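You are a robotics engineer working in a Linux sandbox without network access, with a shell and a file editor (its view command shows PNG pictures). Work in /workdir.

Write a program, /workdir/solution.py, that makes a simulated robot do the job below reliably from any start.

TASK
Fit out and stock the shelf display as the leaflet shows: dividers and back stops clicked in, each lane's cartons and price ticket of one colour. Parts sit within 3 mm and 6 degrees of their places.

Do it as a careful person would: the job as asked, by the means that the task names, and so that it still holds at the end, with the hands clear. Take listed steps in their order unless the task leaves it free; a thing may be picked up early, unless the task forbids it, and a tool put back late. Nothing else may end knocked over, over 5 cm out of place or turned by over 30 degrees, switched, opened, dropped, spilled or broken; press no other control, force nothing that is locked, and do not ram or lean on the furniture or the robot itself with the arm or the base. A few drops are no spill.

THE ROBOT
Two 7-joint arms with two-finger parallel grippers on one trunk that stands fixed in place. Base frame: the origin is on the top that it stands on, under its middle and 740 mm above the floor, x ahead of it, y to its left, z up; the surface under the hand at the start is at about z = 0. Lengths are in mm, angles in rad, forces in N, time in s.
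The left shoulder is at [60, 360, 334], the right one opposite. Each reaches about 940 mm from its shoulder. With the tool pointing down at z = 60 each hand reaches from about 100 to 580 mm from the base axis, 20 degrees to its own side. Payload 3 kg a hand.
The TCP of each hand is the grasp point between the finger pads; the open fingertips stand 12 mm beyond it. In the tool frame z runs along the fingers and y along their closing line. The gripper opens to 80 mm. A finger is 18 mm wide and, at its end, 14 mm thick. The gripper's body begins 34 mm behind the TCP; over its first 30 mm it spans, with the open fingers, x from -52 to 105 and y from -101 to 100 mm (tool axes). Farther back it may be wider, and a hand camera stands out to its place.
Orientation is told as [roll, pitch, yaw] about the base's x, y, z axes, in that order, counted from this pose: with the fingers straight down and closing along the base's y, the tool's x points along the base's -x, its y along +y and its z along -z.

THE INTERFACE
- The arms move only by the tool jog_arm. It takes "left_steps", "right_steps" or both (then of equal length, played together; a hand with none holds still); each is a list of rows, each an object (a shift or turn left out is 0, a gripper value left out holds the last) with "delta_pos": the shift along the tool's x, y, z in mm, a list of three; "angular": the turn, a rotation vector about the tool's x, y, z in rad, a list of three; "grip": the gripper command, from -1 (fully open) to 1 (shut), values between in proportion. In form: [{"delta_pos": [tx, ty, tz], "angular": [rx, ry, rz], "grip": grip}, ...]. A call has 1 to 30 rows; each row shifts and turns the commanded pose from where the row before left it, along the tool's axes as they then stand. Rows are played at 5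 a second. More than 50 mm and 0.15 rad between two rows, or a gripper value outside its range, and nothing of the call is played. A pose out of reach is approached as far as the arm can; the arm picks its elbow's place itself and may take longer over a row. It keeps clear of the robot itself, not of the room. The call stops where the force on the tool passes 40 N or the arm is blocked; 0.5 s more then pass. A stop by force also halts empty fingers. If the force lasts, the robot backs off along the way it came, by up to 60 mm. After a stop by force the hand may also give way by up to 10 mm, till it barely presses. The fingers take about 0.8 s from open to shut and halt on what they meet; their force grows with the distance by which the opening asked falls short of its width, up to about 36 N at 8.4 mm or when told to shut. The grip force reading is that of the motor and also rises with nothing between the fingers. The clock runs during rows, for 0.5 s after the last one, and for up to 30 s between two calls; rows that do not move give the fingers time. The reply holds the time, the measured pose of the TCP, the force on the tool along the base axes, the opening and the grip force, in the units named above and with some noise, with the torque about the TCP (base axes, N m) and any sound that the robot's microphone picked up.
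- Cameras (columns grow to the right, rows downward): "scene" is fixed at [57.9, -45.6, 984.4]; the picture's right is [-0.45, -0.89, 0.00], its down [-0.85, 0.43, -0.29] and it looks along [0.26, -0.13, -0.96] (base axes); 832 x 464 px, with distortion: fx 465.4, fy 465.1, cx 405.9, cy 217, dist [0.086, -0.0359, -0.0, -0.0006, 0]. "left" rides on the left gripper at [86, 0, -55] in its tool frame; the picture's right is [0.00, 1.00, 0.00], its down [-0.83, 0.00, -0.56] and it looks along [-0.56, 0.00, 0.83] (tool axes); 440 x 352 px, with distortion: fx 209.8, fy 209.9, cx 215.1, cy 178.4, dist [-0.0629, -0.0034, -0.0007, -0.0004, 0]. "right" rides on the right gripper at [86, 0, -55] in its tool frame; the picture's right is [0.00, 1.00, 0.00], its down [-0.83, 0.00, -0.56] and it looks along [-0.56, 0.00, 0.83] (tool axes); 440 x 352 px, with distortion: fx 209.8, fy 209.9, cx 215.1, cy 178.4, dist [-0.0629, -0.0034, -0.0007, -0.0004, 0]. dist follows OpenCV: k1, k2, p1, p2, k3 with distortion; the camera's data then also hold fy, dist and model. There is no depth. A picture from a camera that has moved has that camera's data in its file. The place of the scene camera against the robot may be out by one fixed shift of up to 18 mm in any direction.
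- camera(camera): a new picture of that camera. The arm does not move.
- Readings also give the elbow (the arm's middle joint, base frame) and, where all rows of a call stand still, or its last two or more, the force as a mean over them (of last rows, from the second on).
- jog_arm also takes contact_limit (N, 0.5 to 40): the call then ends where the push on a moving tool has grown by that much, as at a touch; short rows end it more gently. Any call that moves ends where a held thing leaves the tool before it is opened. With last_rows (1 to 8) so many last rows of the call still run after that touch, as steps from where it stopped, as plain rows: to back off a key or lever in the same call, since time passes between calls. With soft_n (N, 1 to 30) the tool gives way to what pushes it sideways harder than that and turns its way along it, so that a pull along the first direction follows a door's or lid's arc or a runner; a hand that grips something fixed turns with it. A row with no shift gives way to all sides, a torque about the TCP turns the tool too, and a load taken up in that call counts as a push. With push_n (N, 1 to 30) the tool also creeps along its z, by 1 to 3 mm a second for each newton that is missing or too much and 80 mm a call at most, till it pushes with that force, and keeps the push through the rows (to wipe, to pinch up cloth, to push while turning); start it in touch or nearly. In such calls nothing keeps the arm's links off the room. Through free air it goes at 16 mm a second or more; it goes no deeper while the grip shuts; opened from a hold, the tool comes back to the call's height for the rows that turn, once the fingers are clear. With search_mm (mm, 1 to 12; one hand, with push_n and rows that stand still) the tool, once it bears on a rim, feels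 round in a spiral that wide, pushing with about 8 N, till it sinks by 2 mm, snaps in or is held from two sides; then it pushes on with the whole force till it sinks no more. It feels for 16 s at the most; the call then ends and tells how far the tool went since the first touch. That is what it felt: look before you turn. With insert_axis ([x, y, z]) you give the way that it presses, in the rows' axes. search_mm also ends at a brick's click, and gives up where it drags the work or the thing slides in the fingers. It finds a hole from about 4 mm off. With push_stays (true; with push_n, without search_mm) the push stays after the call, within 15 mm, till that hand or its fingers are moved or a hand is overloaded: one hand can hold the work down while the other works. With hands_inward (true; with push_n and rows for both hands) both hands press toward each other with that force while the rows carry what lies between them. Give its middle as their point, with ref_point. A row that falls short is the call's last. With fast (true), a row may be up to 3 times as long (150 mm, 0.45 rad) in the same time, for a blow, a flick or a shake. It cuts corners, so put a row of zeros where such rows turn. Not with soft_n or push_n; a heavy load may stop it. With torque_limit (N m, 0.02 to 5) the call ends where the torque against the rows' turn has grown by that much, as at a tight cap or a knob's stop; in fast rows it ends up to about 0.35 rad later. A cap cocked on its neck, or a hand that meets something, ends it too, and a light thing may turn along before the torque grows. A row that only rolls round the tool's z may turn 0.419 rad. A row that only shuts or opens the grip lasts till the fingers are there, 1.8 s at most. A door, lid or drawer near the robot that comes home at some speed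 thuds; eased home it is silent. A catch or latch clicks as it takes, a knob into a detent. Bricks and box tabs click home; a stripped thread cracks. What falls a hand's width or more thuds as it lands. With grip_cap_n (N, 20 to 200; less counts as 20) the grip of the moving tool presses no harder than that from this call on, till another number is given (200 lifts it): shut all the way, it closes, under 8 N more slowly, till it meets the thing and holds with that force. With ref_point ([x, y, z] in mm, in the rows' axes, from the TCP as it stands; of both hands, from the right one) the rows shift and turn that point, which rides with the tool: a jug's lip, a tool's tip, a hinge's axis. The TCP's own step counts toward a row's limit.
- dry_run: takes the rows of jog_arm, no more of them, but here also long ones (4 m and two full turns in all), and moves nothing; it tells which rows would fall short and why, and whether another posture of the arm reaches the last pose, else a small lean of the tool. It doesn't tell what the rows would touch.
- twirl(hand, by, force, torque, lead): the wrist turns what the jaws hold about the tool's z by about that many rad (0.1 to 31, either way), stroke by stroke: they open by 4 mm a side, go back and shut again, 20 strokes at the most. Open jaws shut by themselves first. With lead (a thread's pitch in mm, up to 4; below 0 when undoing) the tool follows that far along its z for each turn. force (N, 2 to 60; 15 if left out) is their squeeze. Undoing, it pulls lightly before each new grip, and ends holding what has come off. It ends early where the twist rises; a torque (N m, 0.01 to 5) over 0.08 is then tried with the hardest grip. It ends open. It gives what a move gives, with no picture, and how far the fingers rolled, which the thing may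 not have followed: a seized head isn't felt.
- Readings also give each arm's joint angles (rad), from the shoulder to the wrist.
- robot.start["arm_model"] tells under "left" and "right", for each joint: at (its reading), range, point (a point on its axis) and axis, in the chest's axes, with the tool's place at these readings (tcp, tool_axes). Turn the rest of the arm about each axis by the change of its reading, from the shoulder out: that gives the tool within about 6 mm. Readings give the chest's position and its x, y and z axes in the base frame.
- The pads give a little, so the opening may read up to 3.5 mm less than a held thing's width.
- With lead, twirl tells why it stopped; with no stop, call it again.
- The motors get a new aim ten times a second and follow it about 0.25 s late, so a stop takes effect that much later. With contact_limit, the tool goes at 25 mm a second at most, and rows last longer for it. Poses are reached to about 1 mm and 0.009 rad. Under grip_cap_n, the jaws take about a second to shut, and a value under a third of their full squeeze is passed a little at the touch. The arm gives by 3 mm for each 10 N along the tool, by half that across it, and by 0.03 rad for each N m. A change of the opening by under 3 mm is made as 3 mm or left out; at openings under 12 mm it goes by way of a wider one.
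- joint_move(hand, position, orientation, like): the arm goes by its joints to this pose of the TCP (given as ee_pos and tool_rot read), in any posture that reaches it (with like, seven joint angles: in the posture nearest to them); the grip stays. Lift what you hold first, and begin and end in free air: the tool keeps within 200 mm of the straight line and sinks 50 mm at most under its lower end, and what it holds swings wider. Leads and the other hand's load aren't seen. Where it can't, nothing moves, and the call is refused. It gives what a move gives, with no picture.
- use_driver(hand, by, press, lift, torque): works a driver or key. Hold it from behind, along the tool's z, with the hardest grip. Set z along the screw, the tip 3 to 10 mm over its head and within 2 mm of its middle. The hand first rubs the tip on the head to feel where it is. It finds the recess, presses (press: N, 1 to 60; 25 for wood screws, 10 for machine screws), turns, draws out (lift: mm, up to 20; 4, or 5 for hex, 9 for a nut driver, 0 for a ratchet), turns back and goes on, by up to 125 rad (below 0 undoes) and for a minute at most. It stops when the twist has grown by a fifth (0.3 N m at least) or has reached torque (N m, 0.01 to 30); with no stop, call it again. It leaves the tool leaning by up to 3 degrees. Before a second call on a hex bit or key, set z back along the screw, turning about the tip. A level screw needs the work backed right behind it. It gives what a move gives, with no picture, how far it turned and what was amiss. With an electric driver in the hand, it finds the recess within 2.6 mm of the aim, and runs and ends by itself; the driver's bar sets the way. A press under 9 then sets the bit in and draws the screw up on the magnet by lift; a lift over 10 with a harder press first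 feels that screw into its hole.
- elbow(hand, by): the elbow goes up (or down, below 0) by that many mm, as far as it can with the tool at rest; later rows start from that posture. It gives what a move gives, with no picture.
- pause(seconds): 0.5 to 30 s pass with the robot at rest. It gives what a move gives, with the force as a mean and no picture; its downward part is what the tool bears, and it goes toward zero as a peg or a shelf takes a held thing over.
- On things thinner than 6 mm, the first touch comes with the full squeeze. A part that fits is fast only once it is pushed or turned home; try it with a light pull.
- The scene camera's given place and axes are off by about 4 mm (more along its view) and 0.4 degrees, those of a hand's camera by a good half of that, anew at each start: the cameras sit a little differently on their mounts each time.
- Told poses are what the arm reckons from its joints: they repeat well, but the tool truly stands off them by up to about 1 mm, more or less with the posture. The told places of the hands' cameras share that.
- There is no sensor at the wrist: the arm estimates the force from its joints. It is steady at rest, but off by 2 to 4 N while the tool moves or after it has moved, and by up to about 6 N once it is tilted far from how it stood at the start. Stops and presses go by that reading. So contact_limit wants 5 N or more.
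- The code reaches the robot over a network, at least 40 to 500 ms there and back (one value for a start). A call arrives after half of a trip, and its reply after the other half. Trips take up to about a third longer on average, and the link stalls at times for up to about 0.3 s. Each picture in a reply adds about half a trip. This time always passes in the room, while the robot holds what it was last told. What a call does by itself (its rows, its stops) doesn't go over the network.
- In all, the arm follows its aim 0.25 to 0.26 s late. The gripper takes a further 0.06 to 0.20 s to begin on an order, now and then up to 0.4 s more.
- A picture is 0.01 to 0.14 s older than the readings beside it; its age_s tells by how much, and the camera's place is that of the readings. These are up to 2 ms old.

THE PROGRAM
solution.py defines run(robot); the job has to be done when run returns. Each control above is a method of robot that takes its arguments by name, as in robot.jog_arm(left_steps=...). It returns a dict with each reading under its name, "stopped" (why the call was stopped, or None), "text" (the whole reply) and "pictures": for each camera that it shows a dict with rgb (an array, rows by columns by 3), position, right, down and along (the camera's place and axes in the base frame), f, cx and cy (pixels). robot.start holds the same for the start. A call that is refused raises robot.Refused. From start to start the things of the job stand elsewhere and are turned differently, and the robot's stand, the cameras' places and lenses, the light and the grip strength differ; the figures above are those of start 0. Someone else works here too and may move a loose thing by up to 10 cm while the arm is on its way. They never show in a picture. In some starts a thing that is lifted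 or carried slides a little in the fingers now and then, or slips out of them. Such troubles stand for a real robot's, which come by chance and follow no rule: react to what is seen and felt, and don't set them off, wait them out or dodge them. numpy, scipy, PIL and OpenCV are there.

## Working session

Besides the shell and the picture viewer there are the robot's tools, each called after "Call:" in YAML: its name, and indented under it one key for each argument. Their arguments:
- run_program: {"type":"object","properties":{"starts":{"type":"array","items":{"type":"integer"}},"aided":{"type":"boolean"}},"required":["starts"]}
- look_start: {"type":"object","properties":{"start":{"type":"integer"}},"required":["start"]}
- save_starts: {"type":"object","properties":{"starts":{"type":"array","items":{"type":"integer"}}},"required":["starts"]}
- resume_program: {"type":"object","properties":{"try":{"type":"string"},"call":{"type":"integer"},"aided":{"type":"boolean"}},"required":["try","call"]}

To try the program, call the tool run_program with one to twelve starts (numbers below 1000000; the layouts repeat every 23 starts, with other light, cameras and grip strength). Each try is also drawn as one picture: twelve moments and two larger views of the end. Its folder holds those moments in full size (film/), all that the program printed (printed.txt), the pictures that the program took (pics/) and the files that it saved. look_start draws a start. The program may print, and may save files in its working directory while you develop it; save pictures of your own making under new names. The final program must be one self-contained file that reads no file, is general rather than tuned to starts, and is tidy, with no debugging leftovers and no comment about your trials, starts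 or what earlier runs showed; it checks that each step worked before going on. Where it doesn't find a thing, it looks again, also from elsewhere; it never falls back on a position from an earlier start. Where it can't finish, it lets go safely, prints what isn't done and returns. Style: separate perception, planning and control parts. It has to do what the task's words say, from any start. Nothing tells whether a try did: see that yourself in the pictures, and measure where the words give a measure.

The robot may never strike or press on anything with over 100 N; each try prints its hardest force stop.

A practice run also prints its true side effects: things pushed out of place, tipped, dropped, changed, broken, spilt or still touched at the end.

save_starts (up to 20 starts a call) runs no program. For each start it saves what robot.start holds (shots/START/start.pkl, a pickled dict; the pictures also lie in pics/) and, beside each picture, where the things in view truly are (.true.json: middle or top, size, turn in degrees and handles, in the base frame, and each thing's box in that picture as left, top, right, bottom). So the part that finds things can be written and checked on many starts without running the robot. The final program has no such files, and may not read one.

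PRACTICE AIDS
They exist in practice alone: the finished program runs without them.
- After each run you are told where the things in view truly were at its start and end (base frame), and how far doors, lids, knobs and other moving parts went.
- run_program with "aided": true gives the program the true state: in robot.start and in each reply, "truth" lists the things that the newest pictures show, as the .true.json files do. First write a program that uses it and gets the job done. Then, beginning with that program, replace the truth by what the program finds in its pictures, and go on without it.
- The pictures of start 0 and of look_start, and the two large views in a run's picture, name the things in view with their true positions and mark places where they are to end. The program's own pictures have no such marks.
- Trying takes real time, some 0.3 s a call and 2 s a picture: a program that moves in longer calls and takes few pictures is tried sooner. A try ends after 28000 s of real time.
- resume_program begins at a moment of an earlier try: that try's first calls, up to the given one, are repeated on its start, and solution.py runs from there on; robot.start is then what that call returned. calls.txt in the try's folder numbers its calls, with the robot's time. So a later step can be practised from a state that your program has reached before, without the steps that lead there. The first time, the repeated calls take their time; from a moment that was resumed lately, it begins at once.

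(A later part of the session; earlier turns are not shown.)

```bash
cd /workdir && cat src/g_grasps.py src/g_routes.py
```

```text
# =============================================================================
# PLANNING: grasps, and how a hand gets to a part or to its place
# =============================================================================

HEADROOM = 32.0  # how far a travelling hand or load stays above the parts
TAKING_PLAY = 2.5  # the least room between an open finger and a part that is to be taken
NUDGE = 1.2  # how far an opening finger may push a part in the next lane
# Ways up from a grasp: the heading from the line away from the shoulder, the length along it, and the tool's outward lean.
SLANTS = [(0, 0, 0), (0, 70, 0), (0, 60, -0.35), (0, 70, 0.35), (0, 100, -0.6), (0, 130, 0.6), (np.pi, 70, 0),
          *[(turn, length, lean) for length, lean in ((70, 0), (70, -0.4), (140, 0)) for turn in (1.3, -1.3)]]
PAD_POINTS = grid_of(np.arange(-8.5, 9), [0.0], np.arange(-2.5, 12))  # one to a square mm


@dataclass(eq=False)
class Grasp:
    """The tool's pose in a part's frame, the part's width there, and its `span` if it stands askew between the pads.

    Only a firm grasp puts a part into its seat."""
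    tool: np.ndarray
    width: float
    span: float
    cost: float
    firm: bool


def pinches(kind, axis, width, tips, leans, cost=0.0, toward=-Z, skew=0.0, firm=True):
    """Grasps with the fingertips at these points, leaning about their closing line by some degrees from a direction.

    Those that leave the pads too little to hold, or bring the palm against the part, are left out."""
    found = []
    for tip, lean, closing in itertools.product(tips, np.radians(leans), (axis, -axis)):
        along = rot_of(lean * axis) @ toward
        axes = np.column_stack([np.cross(closing, along), closing, along])
        tool = pose(np.array(tip) - FINGER_REACH * along, axes)
        held = (kind.boxes.distance(apply(tool, PAD_POINTS + (width / 2 - 0.5) * Y)).min(1) < 0).sum()
        if held >= 15 and PALM.at(tool).gap(kind.boxes) > 2:
            tool = pose(turn=rot_z(skew)) @ tool
            span = 2 * np.abs(kind.boxes.at(inverse(tool)).corners()[..., 1]).max() if skew else width
            found.append(Grasp(tool, width, span, cost + abs(lean) + 25 / held, firm))
    return found


def both_ways(*values):
    return sorted({side * value for value in values for side in (-1, 1)}, key=abs)


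def flat_pinches(kind, axis, width, spot, normal):
    """Grasps of a flat part's edges, for when it lies on either face; the fingertips stay 0.7 mm over the bench."""
    depth = kind.size @ normal / 2 - 0.7
    return [grasp for side in (-1, 1) for grasp in
            pinches(kind, axis, width, [spot - side * depth * normal], [0], toward=-side * normal, firm=False)]


def divider_grasps(kind):
    leans = both_ways(0, 15, 30, 40)
    return (pinches(kind, X, 7, [(0, 9, 31)], leans) + pinches(kind, X, 7, [(0, 28, 33), (0, -14, 27)], leans, 0.6)
            + pinches(kind, X, 7, [(0, 58, 34), (0, -45, 20)], both_ways(0, 10, 25), 1.0, firm=False)
            + flat_pinches(kind, Z, 50, np.array([0, 55, 25]), X))


def stop_grasps(kind):
    return (pinches(kind, Y, 4, [(0, -15, 42)], both_ways(0, 15, 30, 45))
            + pinches(kind, Y, 4, [(x, -15, 46) for x in (-9, 0, 9)], both_ways(0, 15, 30), 0.8)
            + pinches(kind, X, 36, [(0, y, 50) for y in (-20, -15, -10)], both_ways(0, 20), 1.0, firm=False)
            + pinches(kind, X, 36, [(0, y, 3) for y in (-4, 4, 9)], both_ways(0, 15, 30), toward=-Y, firm=False)
            + pinches(kind, X, 36, [(0, -9.3, 7.7)], [45], 1.0, toward=-Y, firm=False)
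            + pinches(kind, X, 36, [(0, -2, 9)], (-10, -30, -50), toward=Y, firm=False)
            + [grasp for side in (-1, 1) for grasp in
               pinches(kind, Z, 6, [(6 * side, 7, 3)], [0], toward=-side * X, firm=False)])


def fence_grasps(kind):
    leans = both_ways(0, 8, 15, 30, 45)
    return (pinches(kind, Y, 3, [(0, 0, 21), (0, 0, 27)], leans)
            + pinches(kind, Y, 3, [(x, 0, 25) for x in (-13, 13)], leans, 0.6)
            + pinches(kind, X, 44, [(0, 0, 24)], leans)
            + pinches(kind, X, 44, [(0, y, 30) for y in (-5, 0, 5)], leans, 0.4)
            + flat_pinches(kind, X, 44, np.array([0, 0, 10]), Y))


def carton_grasps(kind):
    leans = both_ways(0, 8, 15, 30, 45, 60)
    return (pinches(kind, X, 50, [(0, 0, 54)], leans) + pinches(kind, X, 50, [(0, 0, 61)], leans, 0.2)
            + pinches(kind, X, 50, [(0, 0, 67)], leans, 0.6) + pinches(kind, X, 50, [(0, 0, 72.7)], leans, 1.0)
            + pinches(kind, X, 50, [(0, y, z) for y, z in ((-8, 68), (8, 68), (-9, 75), (9, 75))], leans, 1.2)
            + pinches(kind, Y, 34, [(0, 0, 62)], leans, 0.2) + pinches(kind, Y, 34, [(0, 0, 69)], leans, 0.8)
            + pinches(kind, Y, 34, [(x, 0, 64) for x in (-15, 15)], leans, 0.7)
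            + [grasp for skew in both_ways(0.3, 0.6) for grasp in
               pinches(kind, Y, 34, [(x, 0, 58) for x in (-8, 0, 8)], both_ways(30, 50, 60), 3.0, skew=skew, firm=False)]
            + [grasp for skew in both_ways(np.arctan2(50, 34)) for grasp in
               pinches(kind, Y, 34, [(0, 0, 56)], both_ways(15, 30, 45, 60), 3.0, skew=skew, firm=False)])


def ticket_grasps(kind):
    leans = both_ways(0, 4, 8, 14, 22, 30, 40, 50, 58)
    return (pinches(kind, X, 48, [(0, 0, 16), (0, 0, 22)], leans)
            + pinches(kind, X, 48, [(0, y, z) for y in (-4, 4) for z in (17, 22)], leans, 0.5)
            + pinches(kind, Y, 3, [(0, 0, 16)], both_ways(0, 15, 30))
            + flat_pinches(kind, X, 48, np.array([0, 0, 7]), Y))


def clip_grasps(kind):
    return pinches(kind, Y, 10, [(0, 0, 1.5)], [0]) + pinches(kind, X, 26, [(0, 0, 1.5)], [0], 0.3)


GRASPS = {DIVIDER: divider_grasps(DIVIDER), STOP: stop_grasps(STOP), FENCE: fence_grasps(FENCE),
          CARTON: carton_grasps(CARTON), TICKET: ticket_grasps(TICKET),
          HEADER: pinches(HEADER, Y, 4, [(0, 0, 106)], both_ways(0, 15, 30)),
          **{kind: pinches(kind, Y, kind.size[1], [(0, 0, max(1.5, kind.size[2] - 14))], [0]) for kind, _ in BASE.handles},
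          **{kind: clip_grasps(kind) for kind, _ in TRAY.handles}}


@dataclass
class Access:
    """How a hand gets down to a grasp: tool poses from over the `height` on, and postures for the first of them."""
    hand: str
    grasp: Grasp
    opening: float
    height: float
    tools: list
    joints: np.ndarray
    costs: np.ndarray

    @property
    def cost(self):
        return self.costs[0]


class Station:
    """A pose at which a part can be taken or left, with what stands round it.

    `rim` is the height of the socket or clip there, and `cost` that of the part's further way."""

    def __init__(self, place, part, where, cost=0.0, seat=None, rim=0.0):
        self.part, self.where, self.cost, self.seat, self.rim = part, where, cost, seat, rim
        self.board = place.board_under(apply(where, part.kind.middle))
        self.on_board = inverse(place.boards[self.board]) @ where if self.board else None
        self.room = place.room()
        self.fine = self.room + place.things([part]) + FOOT_ROOM
        beside = [other for other in place.parts if other.seat and other.kind is part.kind and not part.kind.clicks]
        self.snug = (self.room + place.things([part] + beside) + FOOT_ROOM
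                     + Boxes.joined(other.boxes() for other in beside).grown(-NUDGE * X))
        self.coarse = self.room + place.things([part], fine=False)
        self.spaces = {hand: Space(hand, self.coarse, PARKED) for hand in HANDS}
        self.finger_room = functools.cache(self._finger_room)
        self.postures = functools.cache(self._postures)
        self.access = functools.cache(self._access)

    def _finger_room(self, grasp):
        """The widest useful opening that fits there, and what the tightness costs."""
        tool = self.where @ grasp.tool
        palm_room = PALM.at(tool).gap(self.fine) if tool[2, 2] < -0.45 else 0
        if palm_room > 2:
            for play, room in ((7, 1.5), (5, 1.5), (3.5, 1.5), (TAKING_PLAY, 1), (1.6, 0), (1.2, 0)):
                opening = min(grasp.span + 2 * play, FULL_OPENING)
                nudges = play < 1.5
                if finger_boxes(opening).at(tool).gap(self.snug if nudges else self.fine) > room:
                    return opening, 1.0 / play + nudges + 1.5 * np.exp(-palm_room / 4)
        return 0.0, np.inf

    def _postures(self, hand, grasp):
        return self.spaces[hand].rated_postures([self.where @ grasp.tool], near_work=True)

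    def least_cost(self, hand, grasp, taking):
        """A cost that the access with this hand and grasp will not fall below."""
        opening, tightness = self.finger_room(grasp) if grasp.firm or not self.seat else (0.0, np.inf)
        if opening < grasp.span + 2 * TAKING_PLAY * taking:
            return np.inf
        return tightness + self.postures(hand, grasp)[1].min(initial=np.inf)

    def _ways_up(self, hand, grasp, opening):
        """Chains of tool poses: straight up, or else slanting off, as near the arm's own foot or at full stretch."""
        tool = self.where @ grasp.tool
        body = hand_boxes(opening) + self.part.kind.boxes.at(inverse(grasp.tool))
        outward = unit((tool[:3, 3] - SHOULDER[hand]) * (1, 1, 0))
        for (turn, length, lean), height in itertools.product(SLANTS, (TALLEST_PART, TALLEST_LOOSE)):
            top = moved(tool, np.concatenate([length * rot_z(turn) @ outward, lean * np.cross(Z, outward)]))
            top = shifted(top, (height + HEADROOM - body.at(top).corners()[..., 2].min()) * Z)
            lows = [[shifted(tool, low * Z)] for low in (35, 55, 85) if low < top[2, 3] - tool[2, 3]]
            detour = 0.003 * length + abs(lean) + 0.8 * (height < TALLEST_PART)
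            yield height, [[tool, *low, top] for low in (lows if length else [[]])], detour

    def _is_free(self, tools, grasp, opening):
        load = self.part.kind.boxes.at(inverse(grasp.tool))
        for tool in spaced(tools, 15)[1:]:
            aside = np.linalg.norm(tool[:2, 3] - tools[0][:2, 3]) > 1
            if (PALM.at(tool).gap(self.fine) < 2 + 3 * aside
                    or finger_boxes(opening).at(tool).gap(self.snug) < 4 * aside
                    or load.at(tool).gap(self.coarse if aside else self.room) < 1 + 5 * aside):
                return False
        return hand_boxes(opening).at(tools[-1]).gap(self.fine) > 15

    def _access(self, hand, grasp):
        opening, tightness = self.finger_room(grasp)
        start, least = self.postures(hand, grasp)
        found = []
        for height, chains, detour in self._ways_up(hand, grasp, opening):
            for tools in chains:
                joints, costs = self.spaces[hand].rated_postures(spaced(tools, 50), near_work=True, start=start[:30:2])
                if not len(joints):
                    break
                if self._is_free(tools, grasp, opening):
                    found.append(Access(hand, grasp, opening, height, tools[::-1], joints, costs + tightness + detour))
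                    break
            if found and (found[-1].cost < least[0] + tightness + 1.2 or len(found) > 2):
                break
        return min(found, key=lambda access: access.cost, default=None)


# =============================================================================
# PLANNING: from where a part is to its place, by way of regrasps if need be
# =============================================================================

USUAL_COST = 1.3  # of an access
REGRASP_COST = 4.0
MISHAP_COST = 2.0
STAND_OFF = 70.0  # how far a hand stands back from the other before and after a handover


@dataclass
class Handover:
    """Where a part is passed on in the air, with the postures of the giving hand and of the one that stands off."""
    where: np.ndarray
    giver: np.ndarray
    taker: np.ndarray
    cost: float


@dataclass
class Carry:
    """A part's way from one station to another: in one grasp, from hand to hand, or as the handle of a sliding board."""
    cost: float
    source: Station
    take: Access
    target: Station
    leave: Access
    handover: Handover = None
    slide: list = None


@dataclass
class Hold:
    """A part in a hand: its pose in the tool's frame, the grasp in which it was taken, and where it is to go."""
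    part: Part
    hand: str
    pose: np.ndarray
    grasp: Grasp
    target: Station
    tries: int = 0
    misses: int = 0

    def has_slid(self):
        return apart(inverse(self.pose), self.grasp.tool)[0] > 3.0

    def boxes(self):
        return self.part.kind.boxes.at(self.pose)

    def true_grasp(self):
        return replace(self.grasp, tool=inverse(self.pose))


def cheapest(trials, limit=np.inf):
    """Each trial yields rising costs and at last its plan; the cheapest goes on, and those far on are favoured."""
    queue = [(0.0, 0, k, trial) for k, trial in enumerate(trials)]
    while queue:
        _, stage, k, trial = heapq.heappop(queue)
        found = next(trial, np.inf)
        if not isinstance(found, float):
            return found
        if found < limit:
            heapq.heappush(queue, (found - 0.25 * stage, stage + 1, k, trial))
    return None


def accesses(cost, ends):
    """A trial of the accesses (station, hand, grasp, taking), quick checks first; returns the cost and the accesses."""
    costs, found = [USUAL_COST] * len(ends), []
    yield cost + sum(costs)
    for k, (station, hand, grasp, taking) in enumerate(ends):
        costs[k] = float(station.least_cost(hand, grasp, taking))
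        yield cost + sum(costs)
    for k, (station, hand, grasp, _) in enumerate(ends):
        found.append(station.access(hand, grasp))
        costs[k] = float(found[-1].cost) if found[-1] else np.inf
        yield cost + sum(costs)
    return cost + sum(costs), found


def mishap_cost(part, hand, grasp):
    """What has gone wrong with a part counts against that hand, and most against grasps like the one that it used."""
    return float(sum(MISHAP_COST * count * (0.3 + 0.7 * (apart(grasp.tool, used.tool)[1] < 0.3))
                     for (side, used), count in part.mishaps.items() if side == hand and count))


def direct_trial(source, target, hand, grasp, backward):
    order = -1 if backward else 1
    ends = [(source, hand, grasp, True), (target, hand, grasp, False)]
    cost = grasp.cost + target.cost + mishap_cost(source.part, hand, grasp)
    cost, found = yield from accesses(cost, ends[::order])
    take, leave = found[::order]
    yield Carry(cost, source, take, target, leave)


def backed(tool, distance):
    return tool @ pose(-distance * Z)


@functools.cache
def handover_room(given, taken):
    """The least gap between two hands that pass a part on in these grasps."""
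    giver, taker = (hand_boxes(grasp.width + 14) for grasp in (given, taken))
    return min(min(giver.at(given.tool).gap(taker.at(backed(taken.tool, back))),
                   giver.at(backed(given.tool, back)).gap(taker.at(taken.tool))) for back in (0, 15, 35, STAND_OFF))


def find_handover(place, kind, hand, given, taken):
    """A handover from `hand` to the other, low over the bench, with both tools slanting down toward the part."""
    obstacles = place.room(TALLEST_PART)
    ahead, toward = given.tool[:3, 2], taken.tool[:3, 2]
    across = unit(ahead - toward) * (1 if hand == "right" else -1)
    up = -unit(ahead + toward)
    level = np.array([np.cross(across, up), across, up])
    hands = Boxes.joined(hand_boxes(grasp.width + 14).at(grasp.tool) for grasp in (given, taken)) + kind.boxes
    found = []
    for (x, y), yaw, tilt in itertools.product(((400, 0), (400, -120), (330, -50)), (0, 0.5, -0.5), (0, 0.4, -0.4)):
        where = pose((x, y, 0), rot_z(yaw) @ rot_y(tilt) @ level)
        where = shifted(where, (TALLEST_PART + HEADROOM + 10 - hands.at(where).corners()[..., 2].min()) * Z)
        giving, taking = where @ given.tool, where @ taken.tool
        if hands.at(where).gap(obstacles) < 25:
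            continue
        givers, first = Space(hand, obstacles, PARKED).rated_postures([backed(giving, STAND_OFF), giving], margin=15)
        if len(givers):
            takers, second = Space(other_hand(hand), obstacles, givers[0]).rated_postures(
                spaced([taking, backed(taking, STAND_OFF)], 35), near_work=True, margin=15)
            if len(takers):
                found.append(Handover(where, givers[0], takers[0], first[0] + second[0]))
                if found[-1].cost < 2:
                    break
    return min(found, key=lambda handover: handover.cost, default=None)


def passed_trial(place, source, target, hand, given, taken):
    ends = [(source, hand, given, True), (target, other_hand(hand), taken, False)]
    cost = REGRASP_COST + given.cost + taken.cost + target.cost + mishap_cost(source.part, hand, given)
    cost, (take, leave) = yield from accesses(cost + 1.0, ends)
    handover = handover_room(given, taken) > 6 and find_handover(place, source.part.kind, hand, given, taken)
    if handover:
        yield cost + handover.cost / 2 - 1.0
        yield Carry(cost + handover.cost / 2 - 1.0, source, take, target, leave, handover)


def best_carry(place, source, targets, limit=np.inf, backward=False):
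    """The cheapest carry to any of the targets. A part that lies may go from hand to hand, which sets it upright."""
    grasps = [grasp for grasp in GRASPS[source.part.kind] if (source.where @ grasp.tool)[2, 2] < -0.45]
    trials = [direct_trial(source, target, hand, grasp, backward) for target in targets for grasp in grasps
              for hand in HANDS]
    if not is_upright(source.where):
        upright = [grasp for grasp in GRASPS[source.part.kind] if grasp.firm and grasp.cost < 1.2]
        trials += [passed_trial(place, source, target, hand, given, taken) for target in targets for given in grasps
                   for taken in upright if is_upright(target.where) and given.tool[:3, 2] @ taken.tool[:3, 2] < 0.3
                   for hand in HANDS]
    return cheapest(trials, limit)


def best_access(station, taking, limit=np.inf):
    def trial(hand, grasp):
        _, (access,) = yield from accesses(grasp.cost, [(station, hand, grasp, taking)])
        yield access

    return cheapest((trial(hand, grasp) for grasp in GRASPS[station.part.kind] for hand in HANDS), limit)


def is_vacant(place, part, where):
    """Whether no other loose part stands where this one would."""
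    others = Boxes.joined(other.boxes() for other in place.parts if other is not part and not other.seat)
    return part.kind.boxes.at(where).gap(others) > 0


def seat_stations(place, part, seat):
    return [Station(place, part, place.base @ seat.pose @ like, 0.3 * k, seat, part.kind.rim)
            for k, like in enumerate(part.kind.likenesses) if is_vacant(place, part, place.base @ seat.pose)]


def bench_spots(place, part, count, away=()):
    """Free spots on the bench with the most room round them, preferring those that both hands reach."""
    spots = grid_of(np.arange(160, place.ahead - 110, 15.0), np.arange(place.right + 120, place.left(), 15.0), [8.0])
    around = place.room()[1:] + place.things([part], fine=False) + FOOT_ROOM
    room = around.distance(spots).min(-1) - part.kind.size[:2].max() / 2
    reach = np.array([np.linalg.norm((spots - SHOULDER[hand])[:, :2], axis=1) for hand in HANDS])
    awkward = (np.maximum(reach - 680, 0) + np.maximum(290 - reach, 0)).clip(0, 150).sum(0)
    merit = np.where(room > 20, np.minimum(room, 70) - 0.3 * awkward, -np.inf)
    for point in away:
        merit[np.linalg.norm((spots - point)[:, :2], axis=1) < 170] = -np.inf
    found = []
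    while len(found) < count and merit.max(initial=-np.inf) > -np.inf:
        found.append(spots[merit.argmax(), :2])
        merit[np.linalg.norm(spots[:, :2] - found[-1], axis=1) < 100] = -np.inf
    return found


def bench_stations(place, part, rest, count, away=()):
    """Spots on the bench for a part that rests on one of its faces."""
    rest = shifted(rest, -apply(rest, part.kind.middle) * (1, 1, 0))
    return [Station(place, part, flat_pose(*spot, yaw) @ rest) for spot in bench_spots(place, part, count, away)
            for yaw in np.arange(0, 2 * np.pi / len(part.kind.likenesses), np.pi / 4)]


def resting_stations(place, part):
    """Where a part can wait between two carries."""
    kind = part.kind
    lying = [] if is_upright(part.pose) else bench_stations(place, part, kind.rest_of(part.pose), 2)
    if kind in (CARTON, STOP):
        return lying + bench_stations(place, part, np.eye(4), 4)
    clips = [Station(place, part, where @ stand @ like, 1.0, rim=CLIP_HEIGHT) for board, where in place.boards.items()
             for held, stand in board.stands if held.size[:2].min() == kind.size[:2].min() for like in kind.likenesses]
    slots = [Station(place, part, place.base @ seat.pose @ like, rim=TICKET.rim) for seat in place.open_seats(SEATS)
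             if kind in (FENCE, TICKET) and seat.kind is TICKET for like in kind.likenesses]
    return lying + [station for station in clips + slots if is_vacant(place, part, station.where)
                    and (part not in place.parts or misplacement(kind, station.where, part.pose)[0] > 10)]


def waypoints(place, part, targets, limit=np.inf):
    """Ever more resting stations from which a part gets on to the targets: in one carry, then in two."""
    waiting, ends = resting_stations(place, part), list(targets)
    for _ in range(2):
        onward = [(rest, best_carry(place, rest, ends, limit - REGRASP_COST - 2, backward=True)) for rest in waiting]
        waiting = [rest for rest, carry in onward if not carry]
        for rest, carry in onward:
            if carry:
                rest.cost += REGRASP_COST + carry.cost
                ends.append(rest)
        yield ends[len(targets):]


def route(place, part, seat, limit=np.inf):
    """The first carry of a part's cheapest way to its seat, with the cost of the whole way; None if there is none."""
    source, targets = Station(place, part, part.pose), seat_stations(place, part, seat)
    best = best_carry(place, source, targets, limit)
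    limit = best.cost if best else limit
    if limit > REGRASP_COST + 5 and best_access(source, True) and any(best_access(end, False) for end in targets):
        for rests in waypoints(place, part, targets, limit):
            best = best_carry(place, source, rests, limit) or best
            if best:
                break
    return best
```

```bash
cd /workdir && cat src/g_tasks.py src/f_motion.py
```

```text
# =============================================================================
# PLANNING: what to do next
# =============================================================================

SHORT_DRAG, WIDEST_TURN = 43.0, 0.35  # a board stays well within 5 cm and 30 degrees of how it stood, if it can
WORTH_A_DRAG = 15.0
FRICTION_LEVER = 0.71  # the mean lever of a plate's friction on the bench, as a share of half its diagonal
# The room that the palm needs round the base and round a ticket, and that which the base's cartons take from it.
ROOM_ROUND_BASE = Boxes.spanning((-202, 202, -25, 45, 84, 150), (-170, 170, -120, 120, 84, 150))
ROOM_ROUND_TICKET = Boxes.spanning((-103, 103, -25, 25, 0, 150))
STOCK = Boxes.spanning((-91, 91, -57, 15, 0, 150))


def next_carry(place, seats):
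    """The next carry toward filling the seats: for the first seat that can be served, with the handiest part."""
    for seat in seats:
        best = None
        for part in place.candidates(seat):
            best = route(place, part, seat, best.cost if best else np.inf) or best
        if best:
            return best
    for seat in seats:
        for part in place.candidates(seat):
            carry = clearing_carry(place, part, seat)
            if carry:
                return carry
    return None


def way_to_leave(place, hold):
    """A station and an access for a part as it is now held: its target if possible, else anywhere safe."""
    part, target, grasp = hold.part, hold.target, hold.true_grasp()

    def planned():
        where = place.boards[target.board] @ target.on_board if target.board else target.where
        return [Station(place, part, where @ like, 0.0, target.seat, target.rim) for like in part.kind.likenesses
                if hold.tries < 4 and is_vacant(place, part, where)]

    def laid_down():
        poses = [pose(turn=rot_z(yaw) @ TOOL_DOWN) @ hold.pose for yaw in np.arange(8) * np.pi / 4]
        return [Station(place, part, shifted(where, (*spot, -part.kind.boxes.at(where).corners()[..., 2].min())))
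                for spot in bench_spots(place, part, 3) for where in poses]

    def trial(station):
        _, (access,) = yield from accesses(station.cost, [(station, hold.hand, grasp, False)])
        yield station, access

    for stations in (planned, lambda: resting_stations(place, part) if hold.tries < 7 else [], laid_down):
        found = cheapest(map(trial, stations()))
        if found:
            return found
    return None


def carry_away(place, part, points):
    """A carry that puts a part down on the bench, well away from these points."""
    spots = bench_stations(place, part, part.kind.rest_of(part.pose), 4, points)
    return best_carry(place, Station(place, part, part.pose), spots)


def clearing_carry(place, part, seat):
    """A carry that takes a loose part out of the way between another part and its seat."""
    points = [part.middle(), apply(place.base @ seat.pose, part.kind.middle)]

    def distance(other):
        return min(np.linalg.norm(other.middle() - point) for point in points)

    near = sorted((other for other in place.parts if other is not part and not other.seat
                   and other.kind in (CARTON, STOP) and distance(other) < 190), key=distance)
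    if near and route(place.without(near), part, seat):
        culprits = (other for other in near if route(place.without([other]), part, seat))
        for other in itertools.chain(culprits, near):
            if carry := carry_away(place, other, points):
                return carry
    return None


def crampedness(place, board, where):
    """By how many mm the work on a board at this pose would lack room: at an arm's foot, or for the hand's palm."""
    def near_foot(spot, needed):
        return max(needed - min(np.linalg.norm(spot[:2, 3] - SHOULDER[hand][:2]) for hand in HANDS), 0)

    def hemmed_in(room, around):
        return 2 * max(8 - room.gap(around), 0)

    if board is BASE:
        seats = [near_foot(where @ seat.pose, 230 if seat.pose[1, 3] < -30 else 205) for seat in place.open_seats(SEATS)]
        return np.linalg.norm(seats) + hemmed_in(ROOM_ROUND_BASE.at(where), LEAFLET_BOXES.at(place.leaflet))
    spots = [where @ inverse(place.boards[board]) @ part.pose for part in place.fixtures(board) if part.kind is TICKET]
    return np.linalg.norm([near_foot(spot, 180) + hemmed_in(ROOM_ROUND_TICKET.at(spot), STOCK.at(place.base))
                           for spot in spots])


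def dragged(board, where, point, shift, steps=10):
    """The poses that a board slides through when one of its points is drawn along a straight line."""
    poses, radius = [where], FRICTION_LEVER * np.linalg.norm(board.plate.half[0, :2])
    for _ in range(steps):
        lever = poses[-1][:3, :3] @ (point - board.plate.middle[0]) * (1, 1, 0)
        turn = np.cross(lever, shift / steps) / (radius ** 2 + lever @ lever)
        poses.append(moved(poses[-1], np.concatenate([shift / steps, turn]), apply(poses[-1], point)))
    return poses


def drag_options(place, board, limit):
    """Ways to slide a board that leave it less cramped, the best first: a grip, the poses, and the parts in the way."""
    start, riders = place.boards[board], place.riders(board)
    loose = [part for part in place.parts if part.kind in (CARTON, STOP) and not place.board_under(part.middle())]
    around = place.room()[1:] + place.things([board] + riders + loose)
    room = min(board.plate.at(start).gap(around), 6.0) - 0.5
    grips = [Station(place, Part(kind, kind.colours[0], start @ spot), start @ spot) for kind, spot in board.handles]
    options = []
    for grip in (grip for grip in grips if best_access(grip, True, 7.0)):
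        for heading, length in itertools.product(np.arange(24) * np.pi / 12, range(20, int(board.leeway) + 20, 7)):
            poses = dragged(board, start, grip.on_board[:3, 3], length * rot_z(heading) @ X)
            distance, angle = apart(place.homes[board], poses[-1])
            if distance > board.leeway or angle > WIDEST_TURN:
                continue
            cost = crampedness(place, board, poses[-1]) + 0.1 * length + 20 * angle + 0.5 * max(distance - SHORT_DRAG, 0)
            swept = Boxes.joined(board.plate.at(where) for where in poses[2::2])
            if cost < limit and swept.gap(around) > room:
                blockers = [part for part in loose if swept.gap(part.boxes()) < 8]
                options.append((cost + WORTH_A_DRAG * len(blockers), grip, poses, blockers))
    return [option[1:] for option in sorted(options, key=lambda option: option[0]) if option[0] < limit]


def boxes_in_a_ticket(place, board):
    """Whether a ticket on this board will be hard to take once the cartons stand on the base."""
    later = place.without([part for part in place.parts if part.kind is not TICKET])
    later.parts += [Part(CARTON, seat.colour(place.lanes), place.base @ seat.pose, seat) for seat in SEATS if seat.kind is CARTON]
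    return any(part.kind is TICKET and not best_access(Station(later, part, part.pose), True, 5.0)
               for part in place.fixtures(board))


def next_drag(place, is_stuck=False):
    """A carry that slides a cramped board into the open, or that first clears its way; None if none is called for."""
    for board, where in place.boards.items():
        limit = crampedness(place, board, where) - (WORTH_A_DRAG / 3 if is_stuck else WORTH_A_DRAG)
        if limit < 0 or not (is_stuck or board is BASE or boxes_in_a_ticket(place, board)):
            continue
        for grip, poses, blockers in drag_options(place, board, limit)[:40]:
            after = place.without(blockers).after_move(board, poses[-1])
            carry = best_carry(place, grip, [Station(after, grip.part, poses[-1] @ grip.on_board)], 12.0)
            if carry and not blockers:
                return replace(carry, slide=poses)
            if carry and (carry := carry_away(place, blockers[0], apply(poses[-1], board.plate.corners()[0]))):
                return carry
    return None


# =============================================================================
# PLANNING: postures and ways through free space
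# =============================================================================

PARKED = np.array([0.0, -0.9, 0.0, 2.0, 0.0, 1.2, 0.0])
JOINT_SWEEP = np.array([800.0, 800, 550, 600, 280, 280, 130])
WALL_PLAY = np.array([0, 0, 40, 40, 40, 12, 12, 0])  # for each link; the robot may put its elbow elsewhere than asked
SELF_PAIRS = ((0, 5), (0, 6), (0, 7), (1, 5), (1, 6), (1, 7), (2, 5), (2, 6), (2, 7), (3, 7))


class Space:
    """The room as one arm meets it, with the other arm at rest and, maybe, a load in the hand."""

    def __init__(self, hand, obstacles, other_joints, load=None):
        self.hand, self.load = hand, load
        self.obstacles = obstacles + TRUNK
        self.radius, self.link = SPHERES[:, 3], SPHERE_LINK
        if load is not None:
            self.radius = np.concatenate([self.radius, load[:, 3]])
            self.link = np.concatenate([self.link, [HAND_LINK] * len(load)])
        is_wall = np.append(obstacles.half[:, 2] > TALLEST, np.zeros(len(TRUNK)))
        self.keep_off = (self.radius[:, None] + np.outer(WALL_PLAY[self.link], is_wall)).astype(np.float32)
        self.other = sphere_places(other_hand(hand), other_joints)
        self.pairs = np.nonzero(sum(np.outer(self.link == a, self.link == b) for a, b in SELF_PAIRS))

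    def clearance(self, joints, near_work=False):
        """Least distance for each posture. Near the work, the room of the hand itself is judged elsewhere."""
        places = sphere_places(self.hand, np.atleast_2d(joints), self.load)
        spared = (self.link == HAND_LINK) & near_work
        outer = (self.link >= 2) & ~spared
        room = (self.obstacles.distance(places[:, outer]) - self.keep_off[outer]).min((1, 2))
        i, j = self.pairs
        own = np.linalg.norm(places[:, i] - places[:, j], axis=-1) - self.radius[i] - self.radius[j]
        own[:, (self.link[i] == 0) & spared[j]] = np.inf
        square = (places ** 2).sum(-1)[..., None] - 2 * places @ self.other.T + (self.other ** 2).sum(-1)
        other = np.sqrt(np.maximum(square, 0)) - self.radius[:, None] - SPHERES[:, 3]
        other[:, np.outer(spared, np.isin(SPHERE_LINK, (0, HAND_LINK)))] = np.inf
        return np.minimum(room, np.minimum(own.min(-1), other.min((1, 2)) - 12.0))

    def line_is_free(self, a, b, margins):
        """Whether the straight way between two postures keeps the wanted room; less is asked near its ends."""
        length = np.linalg.norm((b - a) * JOINT_SWEEP)
        share = np.linspace(0, 1, int(length / 22) + 2)
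        wanted = np.minimum(margins[1], np.minimum(margins[0] + 0.1 * share * length,
                                                   margins[2] + 0.1 * (1 - share) * length))
        for some in (slice(None, None, 6), slice(None)):
            if (self.clearance(a + share[some, None] * (b - a)) < wanted[some] - 0.5).any():
                return False
        return True

    def way(self, start, goal, rng, margin=25.0):
        """Postures that lead from start to goal by free straight lines, or None."""
        ends = np.minimum(self.clearance([start, goal]) - 2.0, margin)

        def free(a, b):
            at = [ends[0] if q is start else ends[1] if q is goal else margin for q in (a, b)]
            return self.line_is_free(a, b, (at[0], margin, at[1]))

        if free(start, goal):
            return [goal]
        for rise in (60, 130, 220):
            raised = [follow(self.hand, q, shifted(tool_pose(self.hand, q), rise * Z))[0] for q in (start, goal)]
            chain = [start] + raised + [goal]
            if limit_margin(np.array(raised)).min() > 0.03 and all(map(free, chain, chain[1:])):
                return self._shortened(chain, free)[1:]
        chain = self._grow_trees(start, goal, free, rng)
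        return chain and self._shortened(chain, free)[1:]

    @staticmethod
    def _shortened(chain, free):
        short, at = [chain[0]], 0
        while at < len(chain) - 1:
            at = next(k for k in range(len(chain) - 1, at, -1) if k == at + 1 or free(chain[at], chain[k]))
            short.append(chain[at])
        return short

    @staticmethod
    def _grow_trees(start, goal, free, rng):
        """Grows a random tree from either end till the two meet."""
        trees = [[(start, None)], [(goal, None)]]

        def nearest(tree, q):
            return int(np.argmin([np.linalg.norm((node - q) * JOINT_SWEEP) for node, _ in tree]))

        def trail(tree, k):
            return [] if k is None else trail(tree, tree[k][1]) + [tree[k][0]]

        for turn in range(500):
            mine, theirs = trees[turn % 2], trees[1 - turn % 2]
            aim = start + rng.random() * (goal - start) + rng.normal(size=7) * (0.35 + turn / 400)
            aim = np.clip(aim, JOINT_LOW + 0.08, JOINT_HIGH - 0.08)
            k = nearest(mine, aim)
            step = aim - mine[k][0]
            node = mine[k][0] + step * min(1.0, 450 / np.linalg.norm(step * JOINT_SWEEP))
            if not free(mine[k][0], node):
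                continue
            mine.append((node, k))
            k = nearest(theirs, node)
            if free(node, theirs[k][0]):
                chain = trail(mine, len(mine) - 1) + trail(theirs, k)[::-1]
                return chain[::-1] if turn % 2 else chain
        return None

    def rated_postures(self, tools, near_work=False, margin=8.0, start=None):
        """Postures at the last tool pose, and their costs, in which the arm has followed all the poses; best first."""
        joints = postures(self.hand, tools[0]) if start is None else start
        joints = joints[np.abs(joints[:, 2]) < 1.6]
        cost = np.zeros(len(joints))
        for k, tool in enumerate(tools):
            if k and len(joints):
                joints, reached = follow(self.hand, joints, tool)
                keep = reached & (limit_margin(joints) > 0.04) & (np.abs(joints[:, 2]) < 1.7)
                joints, cost = joints[keep], cost[keep]
            if not len(joints):
                break
            room = self.clearance(joints, near_work)
            cost = np.maximum(cost, posture_cost(self.hand, joints) + 3 * np.exp(-np.maximum(room, 0) / 20))
            joints, cost = joints[room > margin], cost[room > margin]
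        order = np.argsort(cost)
        return joints[order], cost[order]


def spheres_round(boxes):
    """Small spheres (x, y, z, radius) spread over the boxes."""
    points = [middle + grid_of(*[np.linspace(-h, h, int(h / 22) + 2) if h > 5 else [0.0] for h in half]) @ axes.T
              for middle, half, axes in zip(boxes.middle, boxes.half, boxes.axes)]
    return np.pad(np.vstack(points), ((0, 0), (0, 1)), constant_values=9.0)


def other_hand(hand):
    return HANDS[1 - HANDS.index(hand)]


def posture_cost(hand, joints):
    """Low for an upright elbow, far from joint limits and from stretched or singular postures."""
    agility = np.linalg.svd(jacobian(hand, link_frames(hand, joints)), compute_uv=False)[:, -1]
    return (0.25 * joints[:, 2] ** 2 + 0.12 * joints[:, 4] ** 2 + 0.1 * joints[:, 0] ** 2
            + 3 * np.exp(-limit_margin(joints) / 0.12) + 4 * np.exp(-agility / 0.07))


def camera_pose(eye, heading, tilt):
    """A camera that looks down, tilted toward a heading, with the fingers on that side."""
    return pose(eye, rot_z(heading) @ rot_y(-tilt) @ np.array([[0.0, 1, 0], [1, 0, 0], [0, 0, -1]]))


def cameras_round(point, distance, heading):
    """Camera poses that show a point clear of the fingers, those nearest to the heading first."""
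    for turn in (0, 0.35, -0.35, 0.7, -0.7):
        for tilt in (0.55, 0.35, 0.8):
            back = rot_z(heading + turn) @ rot_y(-tilt + 0.1) @ Z
            yield camera_pose(point + distance * back, heading + turn, tilt)
```

```bash
cd /workdir && cat src/d_models.py src/e_workplace.py
```

```text
# =============================================================================
# THE KIT: shapes of its parts, each upright on its origin with its front toward -y
# =============================================================================

PLATE = 7.0  # thickness of the base's plate
BOARD = 8.0  # thickness of the boards that the parts come on
CLIP_HEIGHT = 8.0
PITCH = 66.0
LANES = PITCH * np.array([-1, 0, 1])
DIVIDER_PLACES = PITCH * np.array([-1.5, -0.5, 0.5, 1.5])
HEADER_ROW, STOP_ROW, CARTON_ROWS, FENCE_ROW, TICKET_ROW = 86.0, 34.0, (-2.5, -39.5), -64.0, -88.0
LANE_COLOURS = ("blue", "orange", "green")
HALF_TURN = pose(turn=rot_z(np.pi))
BLEED = 0.3  # how far a bright background eats into a block's outline


def base_model():
    """The base's edges and boxes: a plate with walled sockets, which narrow from their mouths to the parts' size."""
    lines, spans = [], [(-113, 113, -98, 98, 0, PLATE)]
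    floor, mouth, outer = 0.45, 1.5, 3.5

    def wall(a, b, outward, height, corners=(0, 0), free=True):
        a, b, outward = np.array([*a, PLATE]), np.array([*b, PLATE]), np.array([*outward, 0.0])
        for facing, low, high in ((-outward, floor, mouth), (outward, outer, outer))[:1 + free]:
            for shift, cue in ((low * outward, "dark"), (high * outward + height * Z, "light")):
                lines.append(Edges.line(a + shift, b + shift, facing, -Z, cue))
        along = outer * unit(b - a)
        spans.append(np.column_stack([a - corners[0] * along + mouth * outward,
                                      b + corners[1] * along + outer * outward + height * Z]).ravel())

    def slot(x, y, kind, free_ends=True):
        length, width = kind.size[:2] / 2
        for side in (-1, 1):
            wall((x - length, y + side * width), (x + length, y + side * width), (0, side), kind.rim)
            wall((x + side * length, y - width), (x + side * length, y + width), (side, 0), kind.rim, (1, 1), free_ends)

    def seat(x, closed, open_end, kind, free_sides=True):
        width, back = kind.size[0] / 2, np.sign(closed - open_end)
        wall((x - width, closed), (x + width, closed), (0, back), kind.rim)
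        for side in (-1, 1):
            inner = x + side * width
            wall((inner, closed), (inner, open_end), (side, 0), kind.rim, (1, 0), free_sides or abs(inner) > 100)

    for x in DIVIDER_PLACES:
        seat(x, 70, 58, DIVIDER)
        seat(x, -70, -58, DIVIDER, False)
    for x in LANES:
        seat(x, STOP_ROW + 17, STOP_ROW - 17, STOP)
        slot(x, FENCE_ROW, FENCE, False)
        slot(x, TICKET_ROW, TICKET)
    slot(0, HEADER_ROW, HEADER)
    for side in (-1, 1):
        lines.append(Edges.line((-113, side * 98, PLATE - 0.5), (113, side * 98, PLATE - 0.5), Z, side * Y, "grey", 4))
        lines.append(Edges.line((side * 113, -98, PLATE - 0.5), (side * 113, 98, PLATE - 0.5), Z, side * X, "grey", 4))
    return Edges.joined(lines), Boxes.spanning(*spans)


def pad_edges(opening):
    """The outline of the dark finger pads, in the tool's frame."""
    lines = []
    for side in (-1, 1):
        corners = [(x, 0.3 + side * (opening / 2 + y), z) for x, y, z in
                   ((-9.0, 2, -5.4), (-9.0, 8.36, -5.4), (8.6, 9.44, -4.5), (8.6, 9.27, 9.5), (8.6, 1.5, 9.5))]
        faces = ((-Z, -X), (-Z, side * Y), (X, side * Y), (X, Z))
        lines += [Edges.line(a, b, *pair, "dark", step=1.5) for a, b, pair in zip(corners, corners[1:], faces)]
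    return Edges.joined(lines)


def leaflet_model():
    """The outline of the leaning A3 sheet and of its view from above, and the room that its stand takes."""
    lines = []
    for (left, right, low, high), cue in (((-210, 210, 0, 297), "grey"), (LEAFLET_PLAN, "dark")):
        corners = [(left, high, 0), (left, low, 0), (right, low, 0), (right, high, 0)]
        for a, b, side in zip(corners, corners[1:], (-X, -Y, X)):
            lines.append(Edges.line(a, b, Z, side, cue, crease=True, step=6))
    boxes = Boxes.spanning((-212, 212, 0, 300, -12, 2)).at(LEAFLET_SHEET)
    boxes += Boxes.spanning(*[(-212, 212, 10 + 0.577 * high, 215, 0, high) for high in (70, 140, 210)])
    return Edges.joined(lines).at(LEAFLET_SHEET), boxes


class Kind:
    """A kind of part. `outline` gives its edges for a colour, and `sides` the turns that lay it on its other faces."""

    def __init__(self, name, size, rim, colours, boxes=None, outline=None, sides=(), reversible=True, clicks=False):
        self.name, self.size, self.rim, self.colours, self.clicks = name, np.array(size, float), rim, colours, clicks
        self.middle = self.size[2] / 2 * Z
        self.boxes = boxes or Boxes(self.middle, self.size / 2)
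        self.edges = {colour: outline(colour) if outline else block_outline(size, colour) for colour in colours}
        self.skin = self.boxes.skin(4.0 if max(size) < 100 else 8.0)
        self.likenesses = [np.eye(4), HALF_TURN] if reversible else [np.eye(4)]
        self.rests = [np.eye(4)]
        for turn in sides:
            lying = pose(-turn @ self.middle, turn)
            self.rests.append(shifted(lying, -self.boxes.at(lying).corners()[..., 2].min() * Z))

    def rest_of(self, where):
        """The rest that is most like a pose, but for a turn about the vertical and for the part's symmetries."""
        rests = [rest @ like for rest in self.rests for like in self.likenesses]
        return max(rests, key=lambda rest: rest[2, :3] @ where[2, :3])


def block_outline(size, colour):
    x, y, z = np.array(size) / (2, 2, 1) - BLEED * np.array([1, size[1] > 10, 1])
    low = BLEED * (size[1] < 10)
    return Edges.prism([(-y, low), (y, low), (y, z), (-y, z)], x, colour, 2.5 if x < 50 else 5)


def stop_outline(colour):
    return (Edges.prism([(-17, 0), (17, 0), (17, 6), (-13, 6), (-13, 58), (-17, 58)], 18, colour, 2.0)
            + Edges.prism([(-13, 6), (13, 6), (-13, 37.5)], 1.7, colour, 3.0))


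def fence_outline(colour):
    """Only a fence's top is sure to look bright; its ends count for more, as they alone may show from above."""
    block = block_outline((44, 3, 38), colour)
    half, _, top = block.point.max(0)
    ends = [Edges.line((x, -1.5, top), (x, 1.5, top), Z, x * X, colour, 0.5, True, 0.6) for x in (-half, half)]
    block.cue[block.point[:, 2] < top - 0.1] = CUE["shaded"]
    return Edges.joined([block, *ends])


QUARTER = np.pi / 2
DIVIDER = Kind("divider", (7, 140, 50), 10, ("white",),
               Boxes.spanning((-3.5, 3.5, 0, 70, 0, 50), (-3.5, 3.5, -70, 0, 0, 27))
               + Boxes.spanning((-3.5, 3.5, 0, 73.7, -22, 0)).at(pose((0, -70, 27), rot_x(np.arctan2(23, 70)))),
               lambda colour: Edges.prism([(-70, 0), (70, 0), (70, 50), (0, 50), (-70, 27)], 3.5, colour, 3),
               (rot_y(QUARTER), rot_y(-QUARTER)), reversible=False, clicks=True)
STOP = Kind("back stop", (36, 34, 58), 6, ("purple",),
            Boxes.spanning((-18, 18, -17, -13, 0, 58), (-18, 18, -13, 17, 0, 6), (-2, 2, -13, 4, 6, 17),
                           (-2, 2, -13, -6, 17, 29)),
            stop_outline, (rot_x(QUARTER), rot_y(QUARTER), rot_y(-QUARTER), rot_x(-np.pi + np.arctan2(52, 30))),
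            reversible=False, clicks=True)
FENCE = Kind("fence", (44, 3, 38), 10, ("white",), outline=fence_outline, sides=(rot_x(QUARTER),))
CARTON = Kind("carton", (50, 34, 80), 0, LANE_COLOURS, sides=(rot_x(QUARTER), rot_y(QUARTER)))
TICKET = Kind("ticket", (48, 3, 30), 7, LANE_COLOURS, sides=(rot_x(QUARTER),))
HEADER = Kind("header", (200, 4, 125), 21, ("yellow",), sides=(rot_x(QUARTER),))


@dataclass(eq=False)
class Board:
    """A flat thing that parts stand on; its plate is the first of its boxes.

    `stands` are the kinds and poses of the parts that come in its clips, and `handles` those of pairs of walls by which
    it can be gripped. It may be slid by `leeway` mm from where it stood."""
    name: str
    boxes: Boxes
    stands: list
    handles: list = ()
    leeway: float = 0.0

    def __post_init__(self):
        self.plate, self.height = self.boxes[:1], 2 * self.boxes.half[0, 2]


def holder_boxes(plate, clips):
    return Boxes.spanning((*plate, 0, BOARD), *[(*clip, BOARD, BOARD + CLIP_HEIGHT) for clip in clips])


def wall_pairs(name, size, spots, floor, yaw=0.0):
    kind = Kind(name, size, 0, ("dark",))
    return [(kind, flat_pose(x, y, yaw, floor)) for x, y in spots]


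BASE_EDGES, BASE_BOXES = base_model()
BASE_BULK = Boxes.spanning((-113, 113, -98, 98, 0, PLATE + 10), (-105, 105, 80, 92, 0, PLATE + 21))
BASE = Board("base", BASE_BOXES, [],
             wall_pairs("header's slot", (18, 11, 21), [(x, HEADER_ROW) for x in LANES], PLATE)
             + wall_pairs("stop's seat", (18, 43, 6), [(x, STOP_ROW - 7) for x in LANES], PLATE, QUARTER)
             + wall_pairs("front slots", (18, 34, 7), [(x, (FENCE_ROW + TICKET_ROW) / 2) for x in LANES], PLATE), 85.0)
RACK_COLUMNS, TRAY_COLUMNS = (-69, -23, 23, 69), (-75, 0, 75)
RACK = Board("rack", holder_boxes((-103, 103, -80, 166), [(x - 10, x + 10, 149, 161) for x in (-74, 74)]
                                  + [(x - 7, x + 7, y - 8, y + 8) for x in RACK_COLUMNS for y in (-52, 52)]),
             [(DIVIDER, pose((x, 0, BOARD))) for x in RACK_COLUMNS] + [(HEADER, pose((0, 155, BOARD)))])
TRAY_CLIPS = [(x, y) for y in (0, -48) for x in TRAY_COLUMNS]
TRAY = Board("tray", holder_boxes((-113, 113, -70, 93), [(x - 13, x + 13, y - 5, y + 5) for x, y in TRAY_CLIPS]),
             [(TICKET if y else FENCE, pose((x, y, BOARD))) for x, y in TRAY_CLIPS],
             wall_pairs("tray's clip", (26, 10, CLIP_HEIGHT), TRAY_CLIPS, BOARD), 42.0)
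TRAY_STOPS = [pose((x, 66, BOARD)) for x in TRAY_COLUMNS]
LEAFLET_SHEET = pose(turn=rot_x(np.pi / 3))
LEAFLET_PLAN = (61.5, 140.5, 13, 81.5)
LEAFLET_EDGES, LEAFLET_BOXES = leaflet_model()


@dataclass(eq=False)
class Seat:
    """A part's place in the base's frame; `lane` counts from the left, for parts that go by colour."""
    kind: Kind
    pose: np.ndarray
    lane: int = None

    def colour(self, lanes):
        return self.kind.colours[0] if self.lane is None else lanes[self.lane]


def lane_seats(kind, y):
    return [Seat(kind, pose((LANES[lane], y, PLATE)), lane if len(kind.colours) > 1 else None) for lane in (0, 2, 1)]


# The leaflet's steps. Within a step the middle lane comes last, so that the fingers have neighbours only there.
STEPS = [[Seat(DIVIDER, pose((x, 0, PLATE))) for x in DIVIDER_PLACES],
         lane_seats(STOP, STOP_ROW), lane_seats(FENCE, FENCE_ROW), *[lane_seats(CARTON, y) for y in CARTON_ROWS],
         lane_seats(TICKET, TICKET_ROW), [Seat(HEADER, pose((0, HEADER_ROW, PLATE)))]]
SEATS = [seat for step in STEPS for seat in step]


# =============================================================================
# PERCEPTION: what is known of the workplace
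# =============================================================================

BENCH_FRONT = -85.0
TALLEST = 270.0  # nothing on the bench stands higher than this
TALLEST_PART = 140.0
TALLEST_LOOSE = 90.0


@dataclass(eq=False)
class Part:
    kind: Kind
    colour: str
    pose: np.ndarray
    seat: Seat = None
    mishaps: Counter = field(default_factory=Counter)  # for each hand and grasp

    @property
    def edges(self):
        return self.kind.edges[self.colour]

    @property
    def name(self):
        return self.kind.name if len(self.kind.colours) == 1 else f"{self.colour} {self.kind.name}"

    def boxes(self):
        return self.kind.boxes.at(self.pose)

    def middle(self):
        return apply(self.pose, self.kind.middle)


class Workplace:
    """The bench and the things on it, as the pictures have shown them."""

    def __init__(self):
        self.ahead = self.right = 0.0
        self.leaflet = self.lanes = None
        self.boards, self.homes = {}, {}  # their poses now, and before the robot slid them
        self.parts, self.lost = [], []

    @property
    def base(self):
        return self.boards[BASE]

    def left(self):
        """Where the kit ends to the left; other people's things may stand beyond."""
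        return max(board.plate.at(where).corners()[..., 1].max() for board, where in self.boards.items()) + 25

    def room(self, height=0.0):
        """Walls, leaflet and the bench, filled to a height; what is not known is taken to be full."""
        known = self.leaflet is not None and BASE in self.boards and RACK in self.boards
        left = self.left() if known else -2500
        boxes = Boxes.spanning((BENCH_FRONT, 1500, -2500, 2500, -100, height if known else TALLEST_PART),
                               (self.ahead, 1500, -2500, 2500, 0, 2000), (-1000, 1500, -2500, self.right, 0, 2000),
                               (170, 400, left, 2500, 0, 75), (400, 1500, left, 2500, 0, TALLEST))
        return boxes + LEAFLET_BOXES.at(self.leaflet) if known else boxes

    def things(self, without=(), fine=True):
        """The boards and the parts."""
        boards = [(BASE_BULK if board is BASE and not fine else board.boxes).at(where)
                  for board, where in self.boards.items() if board not in without]
        return Boxes.joined(boards + [part.boxes() for part in self.parts if part not in without])

    def candidates(self, seat):
        return [part for part in self.parts
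                if part.kind is seat.kind and part.colour == seat.colour(self.lanes) and not part.seat]

    def open_seats(self, seats):
        return [seat for seat in seats if all(part.seat is not seat for part in self.parts)]

    def board_under(self, point):
        return next((board for board, where in self.boards.items()
                     if board.plate.at(where).distance((point[0], point[1], 1.0))[0] <= 0), None)

    def riders(self, board):
        return [part for part in self.parts if self.board_under(part.middle()) is board]

    def fixtures(self, board):
        """The parts that sit fast on a board: clicked into the base, or upright in a holder's clips."""
        if board is BASE:
            return [part for part in self.parts if part.seat and part.kind.clicks]
        return [part for part in self.riders(board) if part.kind not in (STOP, CARTON) and is_upright(part.pose)]

    def model(self, board):
        """The edges and boxes of a board with its fixtures."""
        fixed = [(part, inverse(self.boards[board]) @ part.pose) for part in self.fixtures(board)]
        return (Edges.joined([BASE_EDGES] * (board is BASE) + [part.edges.at(where) for part, where in fixed]),
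                Boxes.joined([board.boxes] + [part.kind.boxes.at(where) for part, where in fixed]))

    def move(self, board, where):
        """Notes a new pose of a board, and of the parts that ride on it."""
        where = flat_pose(*where[:2, 3], yaw_of(where))
        for part in self.riders(board):
            part.pose = where @ inverse(self.boards[board]) @ part.pose
        self.boards[board] = where

    def lose(self, part):
        part.seat = None
        self.parts = [other for other in self.parts if other is not part]
        self.lost.append(part)

    def note(self, part, where, seat=None):
        part.pose, part.seat = where, seat
        self.parts = [other for other in self.parts if other is not part] + [part]
        self.lost = [other for other in self.lost if other is not part]

    def without(self, parts):
        other = copy.copy(self)
        other.parts = [part for part in self.parts if part not in parts]
        return other

    def after_move(self, board, where):
        other = copy.copy(self)
        other.parts, other.boards = [copy.copy(part) for part in self.parts], dict(self.boards)
        other.move(board, where)
        return other

    def floor_at(self, point):
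        """The height of what a thing would lie on there, or None beyond the kit's part of the bench."""
        if not (BENCH_FRONT < point[0] < self.ahead and self.right < point[1] < 640):
            return None
        board = self.board_under(point)
        return board.height if board else 0.0

    def holder_height(self, point):
        """The same for a thing that stands on a holder, wherever that may be."""
        return None if self.floor_at(point) is None else BOARD

    def is_open_ground(self, point):
        """Whether a part of the kit could be at this spot."""
        spot = np.array([point[0], point[1], 30.0])
        return (self.floor_at(point) is not None and point[1] < self.left() + 100
                and LEAFLET_BOXES.at(self.leaflet).distance(spot).min() > 5)

    def note_walls(self, views):
        """The walls stand where the bench is seen to end, and beyond wherever the arms have been."""
        arms = np.vstack([sphere_places(hand, views[0].joints[hand]) for hand in HANDS])
        radius = np.tile(SPHERES[:, 3], 2)
        ahead, right = bench_ends(views)
        self.ahead, self.right = max(ahead, (arms[:, 0] + radius).max()), min(right, (arms[:, 1] - radius).min())

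    def read_survey(self, views):
        """Finds the kit as it was laid out, and tells what is missing."""
        self.leaflet, self.lanes = find_leaflet(views)
        headers = find_loose(views, HEADER, "yellow", HEADER.rests[:1], self.holder_height, Boxes())[:2]
        racks = [where @ like @ inverse(RACK.stands[-1][1]) for _, where in headers for like in HEADER.likenesses]
        stops = find_loose(views, STOP, "purple", STOP.rests[:1], self.holder_height, Boxes())[:3]
        trays = [where @ inverse(stand) for _, where in stops for stand in TRAY_STOPS]
        poses = {BASE: find_base(views), RACK: find_holder(holder_model(RACK), racks, views),
                 TRAY: find_holder(holder_model(TRAY), trays, views)}
        self.boards = {board: where for board, where in poses.items() if where is not None}
        self.homes = dict(self.boards)
        self.parts = [Part(kind, kind.colours[0], where @ stand)
                      for board, where in self.boards.items() for kind, stand in board.stands]
        tickets = [part for part in self.parts if part.kind is TICKET]
        for ticket, colour in zip(tickets, ticket_colours(views, [part.pose for part in tickets], self.things(tickets))):
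            ticket.colour = colour
        missing = ["leaflet"] * (self.leaflet is None) + [board.name for board in poses if board not in self.boards]
        for kind, colour, count in [(STOP, "purple", 3)] + [(CARTON, colour, 2) for colour in LANE_COLOURS]:
            found = find_loose(views, kind, colour, kind.rests, self.floor_at, self.things())
            found = [Part(kind, colour, where) for score, where in found[:count] if score > 0.12]
            self.parts += found
            missing += [kind.name] * (count - len(found))
        return missing

    def marks(self):
        """Things that stand flat and sharp enough to calibrate the cameras on."""
        return ([(BASE_EDGES[::2] if board is BASE else holder_model(board)[0], where) for board, where in self.boards.items()]
                + [(part.edges, part.pose) for part in self.parts if part.kind is CARTON and part.pose[2, 2] > 0.999])
```

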